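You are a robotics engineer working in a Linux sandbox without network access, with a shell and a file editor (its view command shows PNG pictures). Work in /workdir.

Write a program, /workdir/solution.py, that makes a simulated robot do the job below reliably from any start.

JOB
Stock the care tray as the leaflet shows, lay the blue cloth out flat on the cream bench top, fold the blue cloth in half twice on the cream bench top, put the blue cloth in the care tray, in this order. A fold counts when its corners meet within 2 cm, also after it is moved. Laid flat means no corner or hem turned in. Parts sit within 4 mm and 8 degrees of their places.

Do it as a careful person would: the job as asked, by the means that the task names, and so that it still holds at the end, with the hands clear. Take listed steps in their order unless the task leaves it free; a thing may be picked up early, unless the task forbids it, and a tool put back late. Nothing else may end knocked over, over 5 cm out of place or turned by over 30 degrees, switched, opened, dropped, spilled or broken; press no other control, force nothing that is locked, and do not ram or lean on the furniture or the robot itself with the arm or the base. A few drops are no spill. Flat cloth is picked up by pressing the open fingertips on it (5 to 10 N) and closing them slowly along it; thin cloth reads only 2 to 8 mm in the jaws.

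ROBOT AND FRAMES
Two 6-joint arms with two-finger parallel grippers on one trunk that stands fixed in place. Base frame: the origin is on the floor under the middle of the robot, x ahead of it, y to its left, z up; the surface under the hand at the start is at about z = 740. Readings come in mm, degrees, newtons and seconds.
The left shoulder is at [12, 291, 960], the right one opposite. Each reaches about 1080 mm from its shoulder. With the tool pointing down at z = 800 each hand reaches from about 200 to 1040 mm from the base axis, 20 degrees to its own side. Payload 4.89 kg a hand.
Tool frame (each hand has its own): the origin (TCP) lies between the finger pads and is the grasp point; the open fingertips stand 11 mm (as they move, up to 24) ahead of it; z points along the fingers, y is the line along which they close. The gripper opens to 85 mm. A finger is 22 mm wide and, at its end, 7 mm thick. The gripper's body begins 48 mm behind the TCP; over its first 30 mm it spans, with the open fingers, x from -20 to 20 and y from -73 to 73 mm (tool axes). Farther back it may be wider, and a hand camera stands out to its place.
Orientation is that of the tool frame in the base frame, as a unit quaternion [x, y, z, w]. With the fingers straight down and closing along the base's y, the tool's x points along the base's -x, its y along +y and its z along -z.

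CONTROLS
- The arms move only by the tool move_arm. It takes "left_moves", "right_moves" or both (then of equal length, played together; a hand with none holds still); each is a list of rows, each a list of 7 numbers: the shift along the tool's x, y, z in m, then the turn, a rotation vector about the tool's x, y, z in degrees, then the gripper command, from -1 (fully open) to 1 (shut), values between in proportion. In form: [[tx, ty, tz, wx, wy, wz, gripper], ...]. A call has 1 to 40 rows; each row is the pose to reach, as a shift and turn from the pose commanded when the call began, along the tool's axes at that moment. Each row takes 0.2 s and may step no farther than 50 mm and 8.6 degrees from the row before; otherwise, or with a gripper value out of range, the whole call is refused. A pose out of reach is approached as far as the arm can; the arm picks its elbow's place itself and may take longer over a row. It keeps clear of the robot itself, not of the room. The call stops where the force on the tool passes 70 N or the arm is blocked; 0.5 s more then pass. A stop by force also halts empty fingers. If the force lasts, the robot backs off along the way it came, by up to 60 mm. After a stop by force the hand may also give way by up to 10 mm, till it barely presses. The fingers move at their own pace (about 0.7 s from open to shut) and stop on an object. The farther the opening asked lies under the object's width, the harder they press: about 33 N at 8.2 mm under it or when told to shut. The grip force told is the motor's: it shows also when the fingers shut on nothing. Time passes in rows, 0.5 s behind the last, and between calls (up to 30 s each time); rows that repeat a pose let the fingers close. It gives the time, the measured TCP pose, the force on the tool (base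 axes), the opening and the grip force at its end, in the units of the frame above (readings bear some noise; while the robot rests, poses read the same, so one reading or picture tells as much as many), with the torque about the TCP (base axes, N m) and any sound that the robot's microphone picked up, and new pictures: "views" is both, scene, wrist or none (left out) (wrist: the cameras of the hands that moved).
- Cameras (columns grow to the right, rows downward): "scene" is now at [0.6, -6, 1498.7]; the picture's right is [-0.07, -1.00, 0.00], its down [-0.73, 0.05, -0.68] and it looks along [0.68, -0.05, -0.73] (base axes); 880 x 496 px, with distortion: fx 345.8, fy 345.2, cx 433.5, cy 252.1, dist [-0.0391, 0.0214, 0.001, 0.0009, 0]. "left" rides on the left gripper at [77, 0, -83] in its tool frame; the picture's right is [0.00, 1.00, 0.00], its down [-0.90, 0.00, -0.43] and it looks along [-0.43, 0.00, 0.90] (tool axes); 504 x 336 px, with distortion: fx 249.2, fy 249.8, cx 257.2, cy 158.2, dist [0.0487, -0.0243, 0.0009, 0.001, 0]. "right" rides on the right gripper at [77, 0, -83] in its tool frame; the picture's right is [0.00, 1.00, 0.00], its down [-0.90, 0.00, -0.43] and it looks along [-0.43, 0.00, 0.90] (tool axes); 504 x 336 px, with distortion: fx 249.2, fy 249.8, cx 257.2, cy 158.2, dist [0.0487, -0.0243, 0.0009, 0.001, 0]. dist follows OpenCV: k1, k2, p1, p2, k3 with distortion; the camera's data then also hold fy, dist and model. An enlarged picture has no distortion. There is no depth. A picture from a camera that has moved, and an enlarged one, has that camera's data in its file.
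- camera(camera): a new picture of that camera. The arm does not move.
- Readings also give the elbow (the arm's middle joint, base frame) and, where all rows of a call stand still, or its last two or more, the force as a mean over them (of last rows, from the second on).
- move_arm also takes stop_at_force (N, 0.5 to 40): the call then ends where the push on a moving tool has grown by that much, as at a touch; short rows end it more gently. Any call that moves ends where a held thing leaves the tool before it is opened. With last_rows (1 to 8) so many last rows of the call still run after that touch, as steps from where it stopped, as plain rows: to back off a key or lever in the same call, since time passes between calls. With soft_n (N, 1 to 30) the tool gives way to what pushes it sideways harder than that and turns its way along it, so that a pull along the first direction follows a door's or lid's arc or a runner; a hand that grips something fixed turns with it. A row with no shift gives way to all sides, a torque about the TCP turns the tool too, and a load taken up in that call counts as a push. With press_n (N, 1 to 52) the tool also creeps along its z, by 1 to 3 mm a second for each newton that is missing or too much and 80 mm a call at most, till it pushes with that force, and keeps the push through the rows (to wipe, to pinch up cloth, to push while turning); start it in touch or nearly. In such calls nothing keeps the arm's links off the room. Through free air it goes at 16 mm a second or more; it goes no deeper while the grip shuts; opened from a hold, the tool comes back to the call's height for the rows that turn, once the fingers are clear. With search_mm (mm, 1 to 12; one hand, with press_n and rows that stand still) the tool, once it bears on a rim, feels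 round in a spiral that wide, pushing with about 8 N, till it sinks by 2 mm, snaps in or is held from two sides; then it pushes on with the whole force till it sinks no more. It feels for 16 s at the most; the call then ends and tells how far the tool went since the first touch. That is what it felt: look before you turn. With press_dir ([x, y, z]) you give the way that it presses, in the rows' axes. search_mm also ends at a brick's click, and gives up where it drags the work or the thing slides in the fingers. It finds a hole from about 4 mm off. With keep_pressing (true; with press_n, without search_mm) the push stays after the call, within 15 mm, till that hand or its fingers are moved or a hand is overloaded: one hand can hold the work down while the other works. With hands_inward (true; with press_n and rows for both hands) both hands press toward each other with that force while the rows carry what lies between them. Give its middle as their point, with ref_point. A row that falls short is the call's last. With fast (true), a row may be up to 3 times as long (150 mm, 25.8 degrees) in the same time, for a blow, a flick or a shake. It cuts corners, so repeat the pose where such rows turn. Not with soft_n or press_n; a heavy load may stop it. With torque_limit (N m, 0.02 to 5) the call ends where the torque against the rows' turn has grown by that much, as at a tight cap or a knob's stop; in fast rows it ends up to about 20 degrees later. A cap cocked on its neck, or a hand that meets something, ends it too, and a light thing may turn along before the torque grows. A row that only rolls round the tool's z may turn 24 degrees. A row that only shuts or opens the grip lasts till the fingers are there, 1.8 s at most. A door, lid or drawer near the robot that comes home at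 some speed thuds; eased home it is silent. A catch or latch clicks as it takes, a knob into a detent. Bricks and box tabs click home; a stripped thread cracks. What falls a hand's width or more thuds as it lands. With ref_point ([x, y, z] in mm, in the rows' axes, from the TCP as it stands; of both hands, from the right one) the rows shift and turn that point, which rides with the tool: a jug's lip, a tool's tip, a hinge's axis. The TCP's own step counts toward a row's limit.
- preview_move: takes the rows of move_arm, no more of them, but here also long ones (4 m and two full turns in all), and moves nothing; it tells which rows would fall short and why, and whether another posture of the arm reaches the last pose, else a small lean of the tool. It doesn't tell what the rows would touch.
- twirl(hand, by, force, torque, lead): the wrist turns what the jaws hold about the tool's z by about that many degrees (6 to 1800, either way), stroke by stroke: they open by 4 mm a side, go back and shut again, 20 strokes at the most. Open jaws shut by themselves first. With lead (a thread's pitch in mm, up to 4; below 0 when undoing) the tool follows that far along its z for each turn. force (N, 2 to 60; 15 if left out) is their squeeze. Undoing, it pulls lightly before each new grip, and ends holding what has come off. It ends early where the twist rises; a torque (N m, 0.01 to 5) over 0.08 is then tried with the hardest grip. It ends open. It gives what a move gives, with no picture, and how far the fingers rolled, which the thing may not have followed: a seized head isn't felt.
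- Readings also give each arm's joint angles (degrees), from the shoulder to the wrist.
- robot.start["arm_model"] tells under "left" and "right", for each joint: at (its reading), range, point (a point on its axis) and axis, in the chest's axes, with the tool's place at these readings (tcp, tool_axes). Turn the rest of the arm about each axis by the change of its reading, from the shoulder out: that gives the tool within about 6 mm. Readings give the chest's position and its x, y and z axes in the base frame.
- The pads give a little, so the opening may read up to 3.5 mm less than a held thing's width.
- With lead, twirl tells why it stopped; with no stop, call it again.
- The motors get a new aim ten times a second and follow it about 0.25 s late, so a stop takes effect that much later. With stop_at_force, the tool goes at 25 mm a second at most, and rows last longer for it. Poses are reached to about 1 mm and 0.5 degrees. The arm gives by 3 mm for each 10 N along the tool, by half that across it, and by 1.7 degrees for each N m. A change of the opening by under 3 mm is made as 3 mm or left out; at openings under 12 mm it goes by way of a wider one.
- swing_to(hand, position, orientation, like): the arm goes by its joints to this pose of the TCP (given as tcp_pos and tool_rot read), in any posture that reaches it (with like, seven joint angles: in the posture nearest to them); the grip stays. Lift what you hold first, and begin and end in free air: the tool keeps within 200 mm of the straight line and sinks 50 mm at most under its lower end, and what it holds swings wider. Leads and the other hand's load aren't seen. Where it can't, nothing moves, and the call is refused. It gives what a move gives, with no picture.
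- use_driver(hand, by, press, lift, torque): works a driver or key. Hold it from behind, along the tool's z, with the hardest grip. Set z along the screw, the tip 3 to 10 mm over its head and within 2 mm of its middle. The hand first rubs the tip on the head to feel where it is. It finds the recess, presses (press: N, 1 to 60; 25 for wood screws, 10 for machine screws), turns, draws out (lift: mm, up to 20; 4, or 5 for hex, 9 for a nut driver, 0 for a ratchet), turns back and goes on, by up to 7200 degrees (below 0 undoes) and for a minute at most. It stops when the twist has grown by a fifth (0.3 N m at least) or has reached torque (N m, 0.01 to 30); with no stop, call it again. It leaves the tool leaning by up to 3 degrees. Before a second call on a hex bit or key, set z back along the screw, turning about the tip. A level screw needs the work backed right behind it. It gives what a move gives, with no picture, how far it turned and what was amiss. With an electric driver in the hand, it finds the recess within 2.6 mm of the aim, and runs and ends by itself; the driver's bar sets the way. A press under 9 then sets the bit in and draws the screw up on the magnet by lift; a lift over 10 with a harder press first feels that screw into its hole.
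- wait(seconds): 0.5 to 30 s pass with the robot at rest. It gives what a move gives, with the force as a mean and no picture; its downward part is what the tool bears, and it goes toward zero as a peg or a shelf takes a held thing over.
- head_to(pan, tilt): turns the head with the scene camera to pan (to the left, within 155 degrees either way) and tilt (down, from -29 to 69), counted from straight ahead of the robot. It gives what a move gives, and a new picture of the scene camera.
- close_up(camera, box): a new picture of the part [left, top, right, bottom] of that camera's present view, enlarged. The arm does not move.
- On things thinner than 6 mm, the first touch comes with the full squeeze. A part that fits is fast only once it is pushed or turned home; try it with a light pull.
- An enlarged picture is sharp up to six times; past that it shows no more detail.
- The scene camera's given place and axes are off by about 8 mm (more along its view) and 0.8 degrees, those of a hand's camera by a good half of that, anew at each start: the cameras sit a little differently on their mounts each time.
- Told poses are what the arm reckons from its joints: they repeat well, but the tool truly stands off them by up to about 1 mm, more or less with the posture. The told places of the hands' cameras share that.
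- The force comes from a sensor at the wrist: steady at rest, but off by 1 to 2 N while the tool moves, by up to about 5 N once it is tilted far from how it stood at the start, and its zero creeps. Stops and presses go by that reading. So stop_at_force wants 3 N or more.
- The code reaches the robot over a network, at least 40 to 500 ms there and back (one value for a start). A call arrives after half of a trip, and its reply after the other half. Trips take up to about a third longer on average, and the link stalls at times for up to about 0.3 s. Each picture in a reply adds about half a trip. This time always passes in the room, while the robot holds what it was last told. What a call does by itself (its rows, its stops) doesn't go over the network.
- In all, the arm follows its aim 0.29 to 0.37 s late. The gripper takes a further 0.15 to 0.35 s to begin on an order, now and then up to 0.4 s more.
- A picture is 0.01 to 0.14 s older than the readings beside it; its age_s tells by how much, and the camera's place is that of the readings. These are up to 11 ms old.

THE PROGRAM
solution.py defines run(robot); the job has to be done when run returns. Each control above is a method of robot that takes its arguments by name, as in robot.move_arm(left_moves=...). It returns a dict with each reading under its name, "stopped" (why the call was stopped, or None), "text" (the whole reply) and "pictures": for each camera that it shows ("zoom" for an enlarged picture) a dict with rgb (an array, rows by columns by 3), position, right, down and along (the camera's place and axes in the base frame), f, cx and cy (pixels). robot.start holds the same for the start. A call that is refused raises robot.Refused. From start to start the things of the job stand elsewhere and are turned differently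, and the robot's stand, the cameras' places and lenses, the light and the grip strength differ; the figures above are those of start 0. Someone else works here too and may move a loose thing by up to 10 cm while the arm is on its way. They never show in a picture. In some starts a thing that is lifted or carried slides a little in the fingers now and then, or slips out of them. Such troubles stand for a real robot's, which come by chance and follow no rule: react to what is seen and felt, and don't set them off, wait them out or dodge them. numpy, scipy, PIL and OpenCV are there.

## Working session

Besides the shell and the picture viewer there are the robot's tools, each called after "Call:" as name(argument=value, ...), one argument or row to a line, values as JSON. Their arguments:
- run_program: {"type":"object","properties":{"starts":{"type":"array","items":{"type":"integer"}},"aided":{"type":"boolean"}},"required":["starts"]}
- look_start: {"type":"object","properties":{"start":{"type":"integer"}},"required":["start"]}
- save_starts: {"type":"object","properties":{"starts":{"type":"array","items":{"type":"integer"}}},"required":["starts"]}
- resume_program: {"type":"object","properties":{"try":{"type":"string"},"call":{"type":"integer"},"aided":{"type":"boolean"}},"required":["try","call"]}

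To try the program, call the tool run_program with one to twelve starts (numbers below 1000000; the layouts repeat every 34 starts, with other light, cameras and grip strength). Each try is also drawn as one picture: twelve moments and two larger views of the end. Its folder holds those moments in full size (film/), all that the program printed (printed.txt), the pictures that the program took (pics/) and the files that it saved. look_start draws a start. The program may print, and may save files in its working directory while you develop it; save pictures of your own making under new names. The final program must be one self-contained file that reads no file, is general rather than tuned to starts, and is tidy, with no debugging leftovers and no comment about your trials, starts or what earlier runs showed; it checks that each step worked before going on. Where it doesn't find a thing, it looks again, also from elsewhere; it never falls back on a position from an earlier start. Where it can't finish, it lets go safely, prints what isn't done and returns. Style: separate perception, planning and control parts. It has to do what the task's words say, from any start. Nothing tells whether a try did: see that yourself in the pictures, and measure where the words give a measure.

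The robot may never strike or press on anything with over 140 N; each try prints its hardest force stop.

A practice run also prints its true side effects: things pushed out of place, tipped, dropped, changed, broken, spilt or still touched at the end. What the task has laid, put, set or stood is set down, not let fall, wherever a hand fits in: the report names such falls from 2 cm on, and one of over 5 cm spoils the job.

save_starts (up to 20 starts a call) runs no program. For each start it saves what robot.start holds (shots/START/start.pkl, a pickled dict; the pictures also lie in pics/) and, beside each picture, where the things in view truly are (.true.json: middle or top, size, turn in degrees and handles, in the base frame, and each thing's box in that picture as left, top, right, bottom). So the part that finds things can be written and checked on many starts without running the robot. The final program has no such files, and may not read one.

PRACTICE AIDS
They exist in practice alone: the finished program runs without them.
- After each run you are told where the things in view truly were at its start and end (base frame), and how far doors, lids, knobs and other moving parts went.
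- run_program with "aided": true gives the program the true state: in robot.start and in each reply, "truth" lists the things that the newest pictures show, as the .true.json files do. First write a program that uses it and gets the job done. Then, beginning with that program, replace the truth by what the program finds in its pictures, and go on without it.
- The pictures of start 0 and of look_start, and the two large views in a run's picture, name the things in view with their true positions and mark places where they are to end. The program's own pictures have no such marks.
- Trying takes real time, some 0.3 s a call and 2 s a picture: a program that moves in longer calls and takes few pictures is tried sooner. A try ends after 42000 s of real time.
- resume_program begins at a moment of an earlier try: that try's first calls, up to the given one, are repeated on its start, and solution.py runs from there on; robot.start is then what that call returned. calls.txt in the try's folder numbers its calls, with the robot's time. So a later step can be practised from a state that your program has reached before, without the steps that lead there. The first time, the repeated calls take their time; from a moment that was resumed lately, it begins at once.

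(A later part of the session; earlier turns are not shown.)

```bash
cd /workdir && cat src/q_cloth.py
```

```text
class ClothHandling:
    """Looks at the cloth, pinches it and lays it down."""

    def __init__(self, control, survey):
        self.control, self.survey, self.world, self.arms = control, survey, control.world, control.arms
        self.near = None

    def find(self):
        """Finds the cloth anywhere on the bench, from the head."""
        control, world = self.control, self.world
        control.rest()
        for aside in (0, 350, -350):
            view = control.turn_head(world.bench.point(250, aside))
            points = spot_cloth(view, self.survey.reference(view), world.bench)
            if points is not None:
                return at(points.mean(0), BENCH_Z)
        raise Trouble("the blue cloth was not found")

    def look(self, distance=480, height=2.0):
        """The cloth's whole outline, from a hand's camera."""
        control, views = self.control, []
        for attempt in range(5):
            if self.near is None:
                self.near, views = self.find(), []
            hand = self.survey.overlook(self.near, distance + 20 * attempt, sights=(-18, -28, -5))
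            if hand:
                box = [self.near + (x, y, 0) for x in (-0.45 * distance, 0.45 * distance) for y in (-0.45 * distance, 0.45 * distance)]
                whole = control.look(hand)
                views = [control.enlarge(whole, box), whole] + views
                outline = see_cloth(views, [self.survey.reference(view) for view in views], self.near, self.world.bench,
                                    BENCH_Z + height)
                if outline.whole:
                    self.near = at(outline.centre, BENCH_Z)
                    show(outline, views)
                    self.survey.watch_tray(whole)
                    self.world.bench = refine_bench(whole, self.world.bench, self.survey.reference(whole), self.near)
                    return outline
            self.near = at(outline.centre, BENCH_Z) if hand and outline.area > 4000 else None
        raise Trouble("the blue cloth could not be seen whole")

    def hover(self, poses, opening, height=50):
        """Brings the hands over their poses; a hand without one goes to rest."""
        control = self.control
        control.rest([hand for hand in HANDS if hand not in poses])
        goals = {hand: Pose(pose.p + UP * height, pose.R) for hand, pose in poses.items()}
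        for aside in (0, 90, 180):
            for hand in sorted(goals, key=lambda hand: norm(control.pose(hand).p - goals[hand].p)):
                back = unit(at(self.arms[hand].base - goals[hand].p)) + UP * 0.3
                control.travel(hand, Pose(goals[hand].p + aside * back, goals[hand].R), opening)
            stations = {hand: [control.pose(hand), goals[hand]] for hand in goals}
            if (max(norm(first.p - last.p) for first, last in stations.values()) < 1.1 * aside + 5
                    and clear_way(self.arms, self.world, stations)):
                return not (aside and control.move({hand: [goal] for hand, goal in goals.items()}))
        return False

    def unmoved(self, outline):
        """Whether the hands' cameras see the flat cloth where it was."""
        views = [self.control.look(hand) for hand in HANDS]
        return outline.agrees(views, [self.survey.reference(view) for view in views])

    def pinch(self, poses, opening, force=6, thickness=2.0):
        """Presses the open fingertips on the cloth and closes them. True if all hands have some of it."""
        control = self.control
        control.move({hand: [Pose(pose.p + UP * thickness, pose.R)] for hand, pose in poses.items()}, 18)
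        control.play({hand: [control.pose(hand)] * 4 for hand in poses}, dict.fromkeys(poses, [opening] * 3 + [0.0]),
                     press_n=force)
        first = [(control.opening(hand), control.state[hand + "_grip_force"]) for hand in poses]
        control.play({hand: [Pose(control.pose(hand).p + UP * 4, control.pose(hand).R)] * 3 for hand in poses})
        note("pinched", first, [(hand, control.opening(hand), control.state[hand + "_grip_force"], lean_of(poses[hand])) for hand in poses])
        return self.holding(poses)

    def holding(self, hands):
        return all(self.control.asked[hand] < 1 < self.control.opening(hand) + 0.1 for hand in hands)

    def release(self, hands, opening=36.0, force=None):
        """Opens the fingers and lifts them; pressing while they open smooths out what they have gathered."""
        control = self.control
        if force:
            control.play({hand: [control.pose(hand)] * 3 for hand in hands}, dict.fromkeys(hands, (0.0, 0.0, opening)),
                         press_n=force)
        else:
            control.grip(hands, opening)
        control.lift(hands, 60, 20)

    def follow(self, stations, pace=30.0):
        """Carries the cloth through the stations. False if a hand has lost it or was stopped."""
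        stopped = self.control.move(stations, pace)
        if stopped or not self.holding(stations): note("LOST", [self.control.opening(hand) for hand in stations])
        return not stopped and self.holding(stations)


class Spreading(ClothHandling):
    """Lays the cloth out flat."""

    def __init__(self, control, survey):
        super().__init__(control, survey)
        self.site = self.lines = self.planned_for = None
        self.marks, self.missed, self.random = [], [], np.random.default_rng(0)

    def choose_site(self):
        if self.planned_for is not self.world.tray:
            self.site, self.planned_for = plan_site(self.arms, self.world), self.world.tray
            if self.site is None:
                raise Trouble("there is no room to spread the cloth")
            self.lines = trail_lines(self.arms, self.world, self.site)
            note("site", self.site.centre, self.site.yaw)

    def lay_flat(self):
        """Returns the outline of the flat cloth."""
        self.world.heap, areas = None, []
        for _ in range(ROUNDS):
            outline = self.smooth(self.look())
            if outline.is_open() and outline.is_flat(2.5):
                note("FLAT")
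                return outline
            self.choose_site()
            areas = areas + [outline.area] if len(self.marks) == 2 else []
            stuck = len(areas) >= 3 and areas[-1] < min(1.05 * max(areas[:-2]), 0.75 * CLOTH_SIDE ** 2)
            choices = choose_tips(outline, self.marks, self.missed, stuck, self.random)
            if not any(self.spread(outline, choice) if len(choice) == 2 else self.trail(*choice[0]) for choice in choices):
                raise Trouble("the cloth is out of reach")
        raise Trouble("the cloth is not laid out flat")

    def smooth(self, outline):
        """Draws the corners of an open cloth outward till it is flat. Returns its outline."""
        done = []
        while len(done) < 4 and outline.is_open():
            corners = outline.corners()
            if outline.is_flat() and not any(unsmoothed(corners, done)):
                break
            held = np.mean([mark.point for mark in self.marks], 0) if self.marks and not done else None
            plans = ((side, plan_smoothing(self.arms, self.world, corners, side, *stroke))
                     for side in smoothing_order(corners, held, done) for stroke in ((12, 34), (4, 28), (0, 18)))
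            side, stations = next((plan for plan in plans if plan[1]), (0, None))
            if not stations:
                break
            done.append(bearing(corners[(side + 1) % 4] - corners[side]) - 90)
            note("SMOOTH", done[-1], own() is not None and [int(np.argmin(np.linalg.norm(own() - p[0].p, axis=1))) for p in stations.values()], apart(*[p.p for p in stations["left"][1:]]))
            if self.hover({hand: poses[0] for hand, poses in stations.items()}, 0.0) and self.unmoved(outline):
                self.slide(stations)
            outline = self.look()
        return outline

    def slide(self, stations):
        """Slides the fingertips to their second station while they press lightly, and to their third just clear."""
        control = self.control
        control.move({hand: [Pose(poses[0].p + UP * 3, poses[0].R)] for hand, poses in stations.items()}, 18)
        shifts = {hand: poses[1].p - poses[0].p for hand, poses in stations.items()}
        shares = np.r_[0, 0, np.linspace(0, 1, 2 + int(max(map(norm, shifts.values())) / 5)), 1]
        control.play({hand: [Pose(control.pose(hand).p + share * shift, control.pose(hand).R) for share in shares]
                      for hand, shift in shifts.items()}, press_n=3)
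        control.move({hand: [Pose(control.pose(hand).p + pose.p - poses[1].p + UP * 2.5, pose.R) for pose in poses[1:]]
                      for hand, poses in stations.items()}, 10)
        control.lift(stations, 50, 25)

    def take(self, stations, opening):
        """Pinches the cloth at the first stations. If that fails, notes where, and lets go."""
        control = self.control
        firsts = {hand: poses[0] for hand, poses in stations.items()}
        if self.hover(firsts, opening) and self.pinch(firsts, opening):
            self.missed, self.marks = [], []
            return True
        self.missed += [poses[0].p for hand, poses in stations.items() if not self.holding([hand])]
        shut = [hand for hand in stations if control.asked[hand] < 1]
        if shut:
            self.release(shut, opening)
        return False

    def trail(self, tip, belief):
        """Takes the cloth by a tip and trails it out on the bench. False if there is no way to."""
        stations = plan_trail(self.arms, self.world, self.lines, bite(tip, 20))
        note("TRAIL", tip.point, tip.angle, belief, stations and list(stations))
        if stations and self.take(stations, TRAIL.opening):
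            self.trail_along(stations, belief)
        return bool(stations)

    def trail_along(self, stations, belief):
        (hand, poses), = stations.items()
        laid = self.follow({hand: poses[1:-3]}) and self.follow({hand: poses[-3:]}, 25)
        if not laid and self.holding([hand]):
            self.lower(hand)
        self.release([hand])
        self.marks = [Mark(at(poses[-1].p, BENCH_Z), belief)] if laid else []
        self.near = at(poses[-1].p + poses[-3].p, 2 * BENCH_Z) / 2 if laid else None

    def lower(self, hand):
        now = self.control.pose(hand)
        self.control.move({hand: [Pose(at(now.p, min(now.p[2], BENCH_Z + 50)), now.R)]}, 25, stop_at_force=15)

    def recover(self):
        """After a carry has gone wrong: one hand lets go, and the other trails out what it still holds."""
        control = self.control
        keeper = max(HANDS, key=lambda hand: self.holding([hand]))
        control.grip([OTHER[keeper]], PINCH_OPENING)
        control.lift([OTHER[keeper]], 60)
        control.rest([OTHER[keeper]])
        stations = self.holding([keeper]) and plan_trail_on(self.arms, self.world, self.lines, keeper, control.pose(keeper))
        note("RECOVER", keeper, bool(stations))
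        if stations:
            self.trail_along(stations, 0.5)
        else:
            if self.holding([keeper]):
                self.lower(keeper)
            self.release([keeper])
            self.near, self.marks = None, []

    def spread(self, outline, choice):
        """Takes the cloth by two tips, draws it taut and lays it on the site. False if there is no way to."""
        tips, beliefs = zip(*choice)
        stations = plan_spread(self.arms, self.world, self.site, outline, tips)
        note("SPREAD", [(tip.point[:2], tip.angle, belief) for tip, belief in choice], apart(tips[0].point, tips[1].point), bool(stations))
        if stations and self.take(stations, SPREAD.opening):
            down = (self.follow({hand: poses[1:-3] for hand, poses in stations.items()})
                    and self.stretch({hand: poses[-4:] for hand, poses in stations.items()}))
            if down and self.follow({hand: poses[1:] for hand, poses in down.items()}, 25):
                self.release(HANDS, 48.0, 5)
                self.near = self.site.centre
                for hand, poses in stations.items():
                    belief = min(choice, key=lambda each: apart(each[0].point, poses[0].p))[1]
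                    self.marks.append(Mark(at(down[hand][-1].p, BENCH_Z), belief))
            else:
                self.recover()
        return bool(stations)

    def stretch(self, stations):
        """Parts the hands till the cloth pulls on them. Returns the stations for that span, or None if it is lost."""
        control = self.control
        slack = control.force("right") - control.force("left")
        for _ in range(15):
            wider = self.widened(stations, 6)
            if not wider:
                break
            control.move({hand: poses[:1] * 2 for hand, poses in wider.items()})
            tension = (control.force("right") - control.force("left") - slack) @ self.site.axes[1] / 2
            if not self.holding(HANDS):
                return None
            if tension < 1.5:
                stations = wider
            if tension > 0.6:
                break
        note("   tension", _, apart(stations["left"][-1].p, stations["right"][-1].p), tension if wider else None, control.opening("left"), control.opening("right"))
        hang()
        return stations

    def widened(self, stations, extra):
        """The stations with the hands farther apart, by moving the hand that has more room. None if neither has."""
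        options = []
        for hand, side in (("left", 1), ("right", -1)):
            poses = [Pose(pose.p + side * extra * self.site.axes[1], pose.R) for pose in stations[hand]]
            room = min(min(self.arms[hand].slack(pose) for pose in poses), free_margin(self.world, at(poses[-1].p, BENCH_Z)) - 20)
            options.append((room, dict(stations, **{hand: poses})))
        room, wider = max(options, key=lambda option: option[0])
        return wider if room > 2 else None


class Folding(Spreading):
    """Folds the flat cloth twice and lays it in the tray."""

    def shift(self, outline, stations):
        """Pins all layers of the cloth under the fingertips and slides it. False if it was left as it lay."""
        control = self.control
        if not (self.hover({hand: poses[0] for hand, poses in stations.items()}, 0.0) and self.unmoved(outline)):
            return False
        control.move({hand: [Pose(poses[0].p + UP * 6, poses[0].R)] for hand, poses in stations.items()}, 18)
        legs = {hand: list(zip(poses, poses[1:])) for hand, poses in stations.items()}
        longest = max(apart(first.p, last.p) for first, last in itertools.chain(*legs.values()))
        count, paths = min(34 // len(legs["left"]), 2 + int(longest / 7)), {}
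        for hand, poses in stations.items():
            path = [poses[0]] * 4 + [pose for leg in legs[hand] for pose in self.arms[hand].between(*leg, count)] + [poses[-1]] * 2
            paths[hand] = [Pose(pose.p + UP * 6, pose.R) for pose in path]
        control.play(paths, press_n=PIN_FORCE)
        note("SHIFT", [(lean_of(p[0]), lean_of(p[-1]), control.pose(h).p - p[-1].p) for h, p in stations.items()])
        control.lift(HANDS, 50, 25)
        return True

    def bring_to_edge(self, outline, sides, planner, distance):
        """Slides the cloth till a side that faces one of the bearings overhangs.

        Returns its outline, its corners as if none of them drooped, and by how much it was turned."""
        arms, world, lanes, turned = self.arms, self.world, None, 0.0
        for _ in range(5):
            choices = [corners_from(outline, side) for side in sides]
            insets = world.bench.local(choices[0][:2])[:, 0]
            if lanes and abs(insets - 12).max() < 20:
                pulled = choices[0] - np.outer(insets[[0, 1, 1, 0]] + OVERHANG, world.bench.axes[0])
                pull = planner(arms, world, pulled) and plan_pull(arms, world, choices[0])
                if pull and self.shift(outline, pull[1]):
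                    outline = self.look(distance)
                    return outline, np.vstack([pulled[:2], corners_from(outline, sides[0])[2:]]), turned
                lanes = lanes[1:] + lanes[:1]
            lanes = lanes or plan_lanes(arms, world, outline.centre, *side_lengths(choices[0])[:2], planner)
            shifts = [(plan_shift(arms, world, corners, lanes[0]), side) for corners, side in zip(choices, sides)] if lanes else []
            if not any(shift for shift, _ in shifts):
                raise Trouble("the cloth cannot be slid to the bench's edge")
            (_, stations), side = min((each for each in shifts if each[0]), key=lambda each: each[0][0])
            if self.shift(outline, stations):
                sides, turned = [world.bench.yaw + 180], turned + wrap(world.bench.yaw + 180 - side)
                self.near = world.bench.point(apart(*choices[0][1:3]) / 2, lanes[0])
            outline = self.look(distance)
            report("shifted", world.bench, outline)
        raise Trouble("the cloth does not stay at the bench's edge")

    def clasp(self, outline, plan):
        """Takes the overhanging hem between the fingers. True if both hands have it."""
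        control = self.control
        note("CLASP", plan.cost, self.world.bench.local(corners_from(outline, self.world.bench.yaw + 180))[:, :2].round(), "true", bl())
        if not (self.hover({hand: poses[0] for hand, poses in plan.coming.items()}, CLOSING[0], 0) and self.unmoved(outline)):
            return False
        if (control.move({hand: poses[1:2] for hand, poses in plan.coming.items()}, 30)
                or control.move({hand: poses[2:] for hand, poses in plan.coming.items()}, 9)):
            raise Trouble("the hands do not get to the bench's edge")
        note("scooped", ["%.0f/%.0f" % (math.degrees(math.asin(q[0].R[:, 2] @ self.world.bench.axes[1])), math.degrees(math.acos(abs(q[0].R[2, 1])))) for q in plan.going.values()], bl(True))
        control.play({hand: poses + poses[-1:] for hand, poses in plan.closing.items()}, dict.fromkeys(HANDS, np.r_[CLOSING[1:], 0, 0]))
        note("clasped", [(control.opening(h), norm(control.force(h))) for h in HANDS], bl(True))
        return self.holding(HANDS)

    def let_go(self, plan):
        control = self.control
        control.play({hand: poses[:1] * 2 for hand, poses in plan.leaving.items()}, dict.fromkeys(HANDS, PARTING))
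        control.move({hand: poses[1:] for hand, poses in plan.leaving.items()}, 10)

    def fold(self, outline, sides, distance):
        """Folds the cloth in half, from a side that faces one of the bearings."""
        control = self.control
        outline, corners, turned = self.bring_to_edge(outline, sides, plan_fold, distance)
        plan = plan_fold(self.arms, self.world, corners)
        if not (self.clasp(outline, plan) and self.follow({hand: poses[1:-2] for hand, poses in plan.going.items()}, 22)):
            raise Trouble("lost")
        for hand, corner, side in (("left", corners[3], 1), ("right", corners[2], -1)):
            view = control.look(hand)
            drift = corner_drift(view, self.survey.reference(view), corner, self.world.bench.yaw + 45 * side)
            note("PIC", _N[0], "drift", drift, bl())
            for poses in (plan.going, plan.leaving):
                poses[hand] = [Pose(pose.p + drift, pose.R) for pose in poses[hand]]
        self.follow({hand: poses[-2:] for hand, poses in plan.going.items()}, 14)
        note("down", bl(True))
        self.let_go(plan)
        self.near = np.average(corners, 0, (1, 1, 3, 3))
        outline = self.look(0.8 * distance)
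        report("fold", self.world.bench, outline); note("at", bl())
        return outline, turned

    def stow(self, outline, side):
        outline, corners, _ = self.bring_to_edge(outline, [side], plan_stowing, 300)
        plan = plan_stowing(self.arms, self.world, corners)
        if not (self.clasp(outline, plan) and self.follow({hand: poses[1:-4] for hand, poses in plan.going.items()}, 22)):
            raise Trouble("lost")
        hung()
        self.follow({hand: poses[-4:] for hand, poses in plan.going.items()}, 14)
        hung()
        self.let_go(plan)
        self.near = at(self.world.tray.compartment(), BENCH_Z)
        outline = self.look(330, 10)
        report("stow", self.world.bench, outline)
```

```bash
cd /workdir && cat src/j_fold_plans.py src/g_arms.py
```

```text
# The cloth is folded from the bench's front edge, where a hem that overhangs can be clasped by its two faces.
OVERHANG, EDGE_GAP, CLASP_INSET, PARTING = 16.0, 1.2, 14.0, 26.0
CLOSING = np.linspace(65.0, 0.0, 14)

# How a hand clasps a hem: by how much its fingers point aside, on which side its camera is,
# and by how much its fingers point down.
Clasp = namedtuple("Clasp", "skew camera tilt")
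# A frame that the fingertips pass, with its u toward the cloth; and how much of its first tilt and of its last one
# the hand has there, counted from upright.
Pass = namedtuple("Pass", "frame first last")
# The poses of the open hand on its way under the hem, of the hand while it shuts, of the hand with the cloth, and of
# the hand that has let go; or all these by hand.
Clasping = namedtuple("Clasping", "cost coming closing going leaving")


def clasp_pose(frame, clasp, opening=0.0):
    """The fingertips on the frame's v, with their lowest edge at its height."""
    along, side = heading(frame.yaw + clasp.skew), clasp.camera * heading(frame.yaw + clasp.skew + 90)
    turn, aside = rotation(frame.axes[1] * clasp.tilt), math.sin(math.radians(clasp.skew))
    tip = frame.point(0, 10 * aside, (opening / 2 + 7) * abs(turn[2, 2]))
    return Pose(tip - turn @ (fingertip_lead(opening) * along + 11 * abs(aside) * frame.axes[0]),
                turn @ np.column_stack([side, cross(along, side), along]))


def under_hem(frame, clasp, opening, shift=(0, 0, 0)):
    """The open hand with its lower finger where it is in the clasp, or shifted from there in the frame's axes."""
    shut, upward = clasp_pose(frame, clasp), rotation(frame.axes[1] * clasp.tilt) @ UP
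    return Pose(shut.p + shut.R[:, 2] * (fingertip_lead(0) - fingertip_lead(opening)) + upward * opening / 2 + shift @ frame.axes,
                shut.R)


def scooping(frame, clasp):
    """The open hand comes down before the hem, reaches under it, and raises it along its arc on the lower finger."""
    shifts = ((-28, 0, 20), (-24, 0, -20), (0, 0, -31), (0, 0, -20), (-7, 0, -7), (-7, 0, 1), (0, 0, 0))
    return ([clasp_pose(Placed(frame.point(70, 0, 150), frame.yaw), clasp._replace(tilt=85))]
            + [under_hem(frame, clasp, CLOSING[0], shift) for shift in shifts])


def clasp_ways(arm, world, passes, last_tilts, leaving):
    """The ways for one hand to clasp the hem at the first pass and take it through the others."""
    ways = []
    for skew, camera in itertools.product(range(-50, 51, 10), (1, -1)):
        for tilt in (26, 33, 40, 46, 52):
            clasp = Clasp(skew, camera, tilt)
            coming, shut = scooping(passes[0].frame, clasp), clasp_pose(passes[0].frame, clasp)
            if all(arm.slack(pose) > 3 for pose in coming + [shut]) and min(arm.own_gap(coming[2]), arm.own_gap(shut)) > 0:
                break
        else:
            continue
        for rank, last in enumerate(last_tilts):
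            going = [clasp_pose(each.frame, clasp._replace(tilt=90 + each.first * (tilt - 90) + each.last * (last - 90)))
                     for each in passes]
            gone = [clasp_pose(frame, clasp._replace(tilt=last), PARTING) for frame in leaving]
            if (all(arm.slack(pose) > 8 for pose in gone + going[1:])
                    and all(world.clearance(arm.spheres(pose, PARTING)) > 4 for pose in gone + going[:0:-1])):
                closing = [under_hem(passes[0].frame, clasp, opening) for opening in CLOSING]
                ways.append(Clasping(0.03 * (tilt - 26) ** 2 + 0.04 * skew ** 2 + 5 * rank, coming, closing, going, gone))
                break
    return ways


def plan_clasping(arms, world, passes, last_tilts, leaving):
    """The best way for both hands to clasp a hem and take it through their passes, or None.

    leaving: the points that the opened fingertips go through, in the frames of their last passes."""
    ways = []
    for hand in HANDS:
        end = passes[hand][-1].frame
        ways.append(clasp_ways(arms[hand], world, passes[hand], last_tilts, [Placed(end.point(*point), end.yaw) for point in leaving]))
    for pair in sorted(itertools.product(*ways), key=lambda pair: pair[0].cost + pair[1].cost):
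        costs, coming, closing, going, gone = (dict(zip(HANDS, each)) for each in zip(*pair))
        spheres = [arms[hand].spheres(coming[hand][-1], CLOSING[0]) for hand in HANDS]
        if (gap_between(*spheres) > 12 and min(map(world.clearance, spheres)) > 3
                and clear_way(arms, world, {hand: coming[hand] + going[hand] + gone[hand] for hand in HANDS})):
            return Clasping(sum(costs.values()), coming, closing, going, gone)
    return None


def clasp_places(bench, corners):
    """By hand: the frame of its clasp, and the near and the far corner of its side.

    corners: anticlockwise from the near left one."""
    return {hand: (Placed(bench.point(-EDGE_GAP, bench.local(near)[1] - side * CLASP_INSET, -2), bench.yaw), near, far)
            for hand, side, near, far in (("left", 1, corners[0], corners[3]), ("right", -1, corners[1], corners[2]))}


def plan_fold(arms, world, corners):
    """The best way to lay the near corners on the far ones, or None."""
    passes, yaw = {}, bearing(corners[3] - corners[2]) - 90
    for hand, (start, near, far) in clasp_places(world.bench, corners).items():
        depth, inset, _ = -start.local(near)
        way, turn = Placed(far, yaw).point(-depth - 3, inset, 9) - start.centre, wrap(yaw - start.yaw)
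        passes[hand] = [Pass(Placed(start.centre + share * way + UP * height * norm(way), start.yaw + share * turn), first, last)
                        for share, height, first, last in ((0, 0, 1, 0), (0, 0.025, 1, 0), (0.12, 0.18, 0.6, 0), (0.3, 0.35, 0.2, 0), (0.5, 0.42, 0, 0.5),
                                                           (0.75, 0.26, 0, 1), (0.94, 0.06, 0, 1), (1, 0, 0, 1))]
    return plan_clasping(arms, world, passes, (105, 90, 78), ((PARTING / 2, 0, -1), (46, 0, -1), (46, 0, 40)))


def plan_stowing(arms, world, corners):
    """The best way to lift the folded cloth by its near side and lay it into the compartment, or None."""
    places, tray = clasp_places(world.bench, corners), world.tray
    start = Placed(np.mean([frame.centre for frame, _, _ in places.values()], 0), world.bench.yaw)
    turns = sorted((wrap(tray.yaw + quarter - start.yaw) for quarter in (0, 90, 180, 270)), key=abs)[:3]
    for turn, aside in itertools.product(turns, (0, 9, -9, 18, -18)):
        end = Placed(Placed(tray.compartment(), start.yaw + turn).point(-56, aside), start.yaw + turn)
        first, last = start.point(95, 0, 2), end.point(112, 0, -Tray.FLOOR)
        crossed = world.distance(np.linspace(first, last, 12) + UP * 120).min() < 70
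        over = [(Placed(first + share * (last - first) + UP * (275 if crossed else 200), start.yaw + share * turn), 0, 0)
                for share in np.linspace(0, 1, 2 + int(abs(turn) // 15))]
        frames = ([(Placed(start.point(u, 0, height), start.yaw), share, 0) for u, height, share in ((0, 0, 1), (0, 7, 1), (25, 50, 0.6), (75, 115, 0.1))]
                  + over + [(Placed(end.point(u, 0, height), end.yaw), 0, share)
                            for u, height, share in ((112, 138, 0), (92, 116, 0.2), (52, 88, 0.7), (18, 48, 1), (0, 12, 1))])
        passes = {hand: [Pass(Placed(frame.point(*start.local(places[hand][0].centre)), frame.yaw), *tilts) for frame, *tilts in frames]
                  for hand in HANDS}
        plan = plan_clasping(arms, world, passes, (65, 78, 90), ((-2, 0, -2), (-22, 0, 28), (-22, 0, 70)))
        if plan:
            return plan._replace(cost=plan.cost + abs(aside) + 0.3 * abs(turn))
    return None


def lane_corners(bench, across, width, length):
    return np.array([bench.point(u - OVERHANG, across + side * width / 2) for u, side in ((0, 1), (0, -1), (length, -1), (length, 1))])


def plan_lanes(arms, world, near, width, length, planner):
    """Places along the front edge where a cloth of this size can overhang for the planner's move, the best first."""
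    bench, lanes = world.bench, []
    present, tray = bench.local(near)[1], bench.local(world.tray.centre)[1]
    for across in tray + np.sign(present - tray) * np.arange(0, 700, 12):
        corners = lane_corners(bench, across, width, length)
        margin = things_margin(world, np.linspace(corners, np.roll(corners, 1, 0), 8)).min()
        if len(lanes) == 4 or margin > 150 or bench.inset(corners[2:]).min() < 5:
            break
        plan = margin > 14 and planner(arms, world, corners)
        if plan:
            lanes.append((plan.cost + 0.6 * max(40 - margin, 0), across))
    return [across for _, across in sorted(lanes)]


def pin_ways(arm, world, points, turns):
    """Costs and poses for shut fingertips that go through the points while they turn with the cloth."""
    ways, far = [], int(np.argmax([apart(point, arm.base) for point in points]))
    for aside, pitch in itertools.product((0, 45, -45, 90, -90), (0, 10, 20, 30)):
        yaw = bearing(points[far] - arm.base) + aside - turns[far]
        poses = [air_pose(arm, point, tool_axes(yaw + turn, pitch), 12) for point, turn in zip(points, turns)]
        if all(poses):
            ways.append((max(strain(arm, pose) for pose in poses) + abs(lean_of(poses[-1]) - lean_of(poses[0])), poses))
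    return ways


def plan_pinning(arms, world, tracks, turns):
    """The cost and the stations for two fingertips that follow one of the pairs of tracks, each given with its cost."""
    options = []
    for cost, pair in tracks:
        for order in (pair, pair[::-1]):
            ways = [pin_ways(arms[hand], world, points, turns) for hand, points in zip(HANDS, order)]
            options += [(cost + left[0] + right[0], {"left": left[1], "right": right[1]}) for left, right in itertools.product(*ways)]
    return next((option for option in sorted(options, key=lambda option: option[0]) if clear_way(arms, world, option[1])), None)


def pin_places(corners):
    axes = Placed(corners[0], bearing(corners[0] - corners[1]) - 90).axes
    return corners + ((39, -20, 0), (39, 20, 0), (-21, 21, 0), (-21, -21, 0)) @ axes


def plan_shift(arms, world, corners, across):
    """A pinning that slides and turns the cloth till its first side lies along the front edge, or None."""
    hem = Placed((corners[0] + corners[1]) / 2, bearing(corners[0] - corners[1]) - 90)
    first, turn = Placed(corners.mean(0), hem.yaw), wrap(world.bench.yaw - hem.yaw)
    way = Placed(world.bench.point(12, across), world.bench.yaw).point(*hem.local(first.centre)) - first.centre
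    shares, shape = np.linspace(0, 1, 2 + int(abs(turn) // 10)), first.local(corners)
    away = unit(at(first.centre - world.tray.centre))
    for detour in (0, 25, 50, 80):
        frames = [Placed(first.centre + share * way + away * detour * math.sin(math.pi * share), first.yaw + share * turn)
                  for share in shares]
        for frame in frames[1:-1]:
            frame.centre += world.bench.axes[0] * max(0, 6 - world.bench.local(frame.centre + shape @ frame.axes)[:, 0].min())
        if all(things_margin(world, frame.centre + shape @ frame.axes).min() > 12 for frame in frames[1:-1]):
            break
    tracks = [[frame.point(*pin) for frame in frames] for pin in first.local(pin_places(corners))]
    return plan_pinning(arms, world, ((2 * abs(turn), tracks[:2]), (20 + 10 * (turn < 0), tracks[1::2]),
                                      (20 + 10 * (turn > 0), tracks[::2])), shares * turn)


def plan_pull(arms, world, corners):
    """A pinning that pulls the first side straight out over the front edge, or None."""
    pulls = world.bench.local(corners[:2])[:, 0] + OVERHANG + 2.5
    tracks = [[pin, pin - pull * world.bench.axes[0]] for pin, pull in zip(pin_places(corners), pulls)]
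    return plan_pinning(arms, world, [(0, tracks)], (0, 0))


# ======================================================================================
# Planning
# ======================================================================================

CAMERA_ON_TOOL = np.array([77.0, 0.0, -83.0])
FULL_OPENING = 85.0


def fingertip_lead(opening):
    """How far the fingertips stand ahead of the TCP."""
    return 24.0 - 13.0 * (opening / FULL_OPENING) ** 2.3


def hand_spheres(opening):
    """Fingers, gripper body and camera as spheres (x, y, z, radius) in the tool's frame."""
    half, tip = opening / 2, fingertip_lead(opening)
    spheres = [(0, 0, z, 39) for z in (-95, -130, -165)] + [(0, 0, -70, 24), (45, 0, -100, 17), (77, 0, -90, 25)]
    spheres += [(-36, 0, z, 17) for z in (-85, -115)]
    for side in (-1, 1):
        spheres += [(x, side * (half + 4), z, 5) for x in (-6, 6) for z in (tip - 5, tip - 15)]
        spheres += [(0, side * (half + 10), tip - 30, 12), (0, side * (half + 14), tip - 48, 16),
                    (0, side * (38 + half * 0.38), -62, 20)]
    return np.array(spheres, float)


class Arm:
    """Reach and bulk of one arm, with its elbow up."""
    UPPER, FORE, OFFSET, WRIST, TOOL = 425.0, 392.0, 134.0, 100.0, 242.0
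    CLOSEST, ROLL, NOD, SWING = 205.0, 171.0, 271.0, 70.0

    def __init__(self, hand, start):
        self.hand, self.side = hand, 1.0 if hand == "left" else -1.0
        self.base = np.array(start["chest position"], float) + start["arm_model"][hand]["point"][0]

    def facing(self, pose):
        """Bearing of the plane in which the arm bends."""
        reach = pose.p - self.TOOL * pose.R[:, 2] - self.base
        return bearing(reach) + self.side * math.degrees(math.asin(self.OFFSET / max(apart(reach, (0, 0)), 135.0)))

    def _wrist(self, pose):
        outward = heading(self.facing(pose))
        normal = np.array([-outward[1], outward[0], 0.0])
        link = unit(cross(pose.R[:, 2], normal))
        centre = pose.p - self.TOOL * pose.R[:, 2]
        knuckle = centre - self.WRIST * link - self.base
        return outward, -self.side * normal, link, centre, knuckle @ outward, knuckle[2]

    def _bend(self, out, up):
        """How far the upper arm and the forearm rise over the level, in radians."""
        stretch = min(max(math.hypot(out, up), 40.0), self.UPPER + self.FORE - 1e-6)
        return tuple(math.atan2(up, out) + way * math.acos((near ** 2 + stretch ** 2 - far ** 2) / (2 * near * stretch))
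                     for way, near, far in ((1, self.UPPER, self.FORE), (-1, self.FORE, self.UPPER)))

    def slack(self, pose):
        """Room left to the ends of the arm's range, in mm; negative out of reach."""
        outward, inward, link, centre, out, up = self._wrist(pose)
        stretch = math.hypot(out, up)
        roll = math.degrees(math.acos(min(max(-link @ pose.R[:, 0], -1.0), 1.0)))
        nod = math.degrees(math.atan2(link[2], link @ outward) - self._bend(out, up)[1])
        swing = math.degrees(math.asin(min(abs(pose.R[:, 2] @ inward), 1.0)))
        return min(self.UPPER + self.FORE - stretch, stretch - self.CLOSEST, apart(centre, self.base) - 180.0,
                   5.0 * min(self.ROLL - roll, self.NOD - nod, self.SWING - swing))

    def spheres(self, pose, opening):
        outward, inward, link, centre, out, up = self._wrist(pose)
        rise = self._bend(out, up)[0]
        elbow = self.base + self.UPPER * (math.cos(rise) * outward + math.sin(rise) * UP)
        end = self.base + out * outward + up * UP
        knuckle = centre - self.WRIST * link
        links = ((self.base + 138 * inward, elbow + 138 * inward, 6, 62), (elbow + 150 * inward, elbow, 3, 62),
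                 (elbow, end, 8, 46), (end - 15 * inward, knuckle, 4, 44), (knuckle - 15 * link, centre, 3, 44),
                 (centre - 15 * pose.R[:, 2], centre + 50 * pose.R[:, 2], 2, 44))
        parts = [np.column_stack([first + np.outer(np.arange(count) / (count - 1), last - first), [radius] * count])
                 for first, last, count, radius in links]
        hand = hand_spheres(opening)
        hand[:, :3] = pose.p + hand[:, :3] @ pose.R.T
        return np.vstack(parts + [hand])

    def own_gap(self, pose):
        """From the hand to the upper arm and the forearm, and from the arm to the plate that it stands on."""
        spheres = self.spheres(pose, FULL_OPENING)
        plate = Placed(self.base, 0).box_distance(spheres[9:, :3], (-500, -1100, -900), (109, 1100, -158))
        return min(gap_between(spheres[:15], spheres[26:]) - 5, (plate - spheres[9:, 3]).min())

    def _lean_and_yaw(self, pose):
        axis = cross(-UP, pose.R[:, 2])
        lean = unit(axis) * math.degrees(math.atan2(norm(axis), -pose.R[2, 2]))
        facing = self.facing(pose)
        return lean, facing + wrap(yaw_of(rotation(-lean) @ pose.R) - facing)

    def steps_between(self, first, last, pace):
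        (lean, yaw), (last_lean, last_yaw) = self._lean_and_yaw(first), self._lean_and_yaw(last)
        turn = math.hypot(norm(last_lean - lean), last_yaw - yaw)
        return max(1, math.ceil(norm(last.p - first.p) / pace), math.ceil(turn / 7.5))

    def between(self, first, last, count):
        """count poses up to the last one, rolling the way round that the wrist allows."""
        (lean, yaw), (last_lean, last_yaw) = self._lean_and_yaw(first), self._lean_and_yaw(last)
        return [Pose(first.p + t * (last.p - first.p),
                     rotation(lean + t * (last_lean - lean)) @ tool_axes(yaw + t * (last_yaw - yaw)))
                for t in np.arange(1, count + 1) / count]

    def reaching(self, yaw, place, slack=15.0, most=36):
        """The pose with this yaw that leans outward no more than it has to; place gives the TCP for the axes."""
        upright = tool_axes(yaw)
        outward = bearing(place(upright) - self.base)
        for lean in range(0, most + 1, 3):
            axes = leaned(upright, outward, lean)
            pose = Pose(place(axes), axes)
            if self.slack(pose) >= slack:
                return pose
        return None

    def viewpoint(self, target, distance, yaw, sight=(-12.0, 0.0), most=36):
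        """A pose from which the hand's camera sees the target; sight: angles from the tool's z to its x and y."""
        ray = unit([math.tan(math.radians(sight[0])), math.tan(math.radians(sight[1])), 1.0])
        return self.reaching(yaw, lambda axes: target - axes @ (ray * distance + CAMERA_ON_TOOL), most=most)

    def rest(self):
        """Out of the way, and out of the scene camera's sight of the bench."""
        return Pose(np.array([400.0, self.side * 520.0, 1060.0]), tool_axes(0))


def gap_between(spheres, others):
    distances = np.linalg.norm(spheres[:, None, :3] - others[None, :, :3], axis=2)
    return float((distances - spheres[:, 3:] - others[:, 3]).min())


def item_spheres(item):
    kind = item.kind
    heights = np.linspace(kind.radius, kind.height - kind.radius, 4)
    return np.column_stack([item.foot + heights[:, None] * item.axis, [kind.radius * 1.25] * 4])


def item_distance(item, points):
    along = (points - item.foot) @ item.axis
    radial = np.linalg.norm(points - item.foot - along[..., None] * item.axis, axis=-1)
    distances = []
    for low, high, radius, _, _ in item.kind.bands:
        out = np.stack([radial - radius, np.maximum(low - along, along - high)], -1)
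        distances.append(np.linalg.norm(np.maximum(out, 0), axis=-1) + np.minimum(out.max(-1), 0))
    return np.min(distances, 0)


class World:
    """What is known of the things on the bench. heap: spheres round the cloth while it is to be left alone."""

    def __init__(self):
        self.bench = self.tray = self.leaflet = self.heap = None
        self.items = {}
        self.stocked = []

    def empty_holes(self):
        return [kind for kind in LEAFLET_ORDER if kind not in self.stocked]

    def standing(self):
        seated = [Item(kind, self.tray.hole(kind, Tray.FLOOR), UP) for kind in self.stocked]
        return seated + [item for kind, item in self.items.items() if kind not in self.stocked]

    def distance(self, points, but=None):
        """From the points to the nearest thing, leaving out the item of one kind."""
        distances = [thing.distance(points) for thing in (self.tray, self.leaflet) if thing]
        distances += [item_distance(item, points) for item in self.standing() if item.kind is not but]
        if self.heap is not None:
            distances.append(np.linalg.norm(points[..., None, :] - self.heap, axis=-1).min(-1) - 35)
        return np.min(distances, 0) if distances else np.full(points.shape[:-1], 1e3)

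    def resting_places(self, plan, kind, in_tray=False):
        """The places of the plan where an item could be."""
        points = plan.points.reshape(-1, 3)
        points = points[self.bench.inset(points) > 0]
        heights = self.tray.support(points)
        points = (points + heights[:, None] * UP)[(heights == 0) | in_tray]
        return points[self.distance(points + UP * kind.radius, kind) > kind.radius - 8]

    def roomy_places(self, near, kind):
        """Places on the bench with room all round, the nearest first."""
        points = self.resting_places(Plan.around(near, 500, BENCH_Z, 50.0), kind)
        points = points[(self.distance(points + UP * 20, kind) > 85) & (self.bench.inset(points) > 70)]
        return sorted(points, key=lambda point: apart(point, near))

    def over_bench(self, points):
        return self.bench.distance(points) if self.bench else points[:, 2] - BENCH_Z

    def clearance(self, spheres, but=None):
        """From the spheres to the nearest thing, and from all but the fingers to the bench."""
        bulky = spheres[spheres[:, 3] > 16]
        return float(min((self.distance(spheres[:, :3], but) - spheres[:, 3]).min(),
                         (self.over_bench(bulky[:, :3]) - bulky[:, 3]).min(initial=1e3)))


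def plan_route(arm, world, start, goal, opening, others, load=None, pace=45.0):
    """Poses from start to goal that keep clear of things and of the other arm, as low and direct as may be.

    load: the held item, in the tool's frame."""
    def room(pose):
        spheres = arm.spheres(pose, opening)
        free = min(world.clearance(spheres, load and load.kind), gap_between(spheres, others) - 15)
        if load:
            carried = item_spheres(Item(load.kind, pose.p + pose.R @ load.foot, pose.R @ load.axis))
            free = min(free, (world.distance(carried[:, :3], load.kind) - carried[:, 3]).min() + 12)
        return free

    needed = min(20.0, room(start) - 2, room(goal) - 2)
    low = max(start.p[2], goal.p[2])
    detours = [[]]
    for pull in (0.0, 0.12, 0.3):
        for z in (low, low + 30, low + 70, low + 130):
            detours.append([Pose(at(pose.p + pull * (arm.base - pose.p), z), pose.R) for pose in (start, goal)])
    detours.append([Pose(start.p + UP * 40, start.R), arm.rest(), Pose(goal.p + UP * 40, goal.R)])
    for detour in detours:
        stations, poses = [start] + detour + [goal], []
        for first, last in zip(stations, stations[1:]):
            if norm(last.p - first.p) > 0.01 or last is goal or not np.allclose(first.R, last.R):
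                poses += arm.between(first, last, arm.steps_between(first, last, pace))
        halfway = [Pose((a.p + b.p) / 2, b.R) for a, b in zip([start] + poses, poses)]
        if all(arm.slack(pose) > 1 for pose in poses) and all(room(pose) >= needed for pose in poses + halfway):
            return poses
    return None
```

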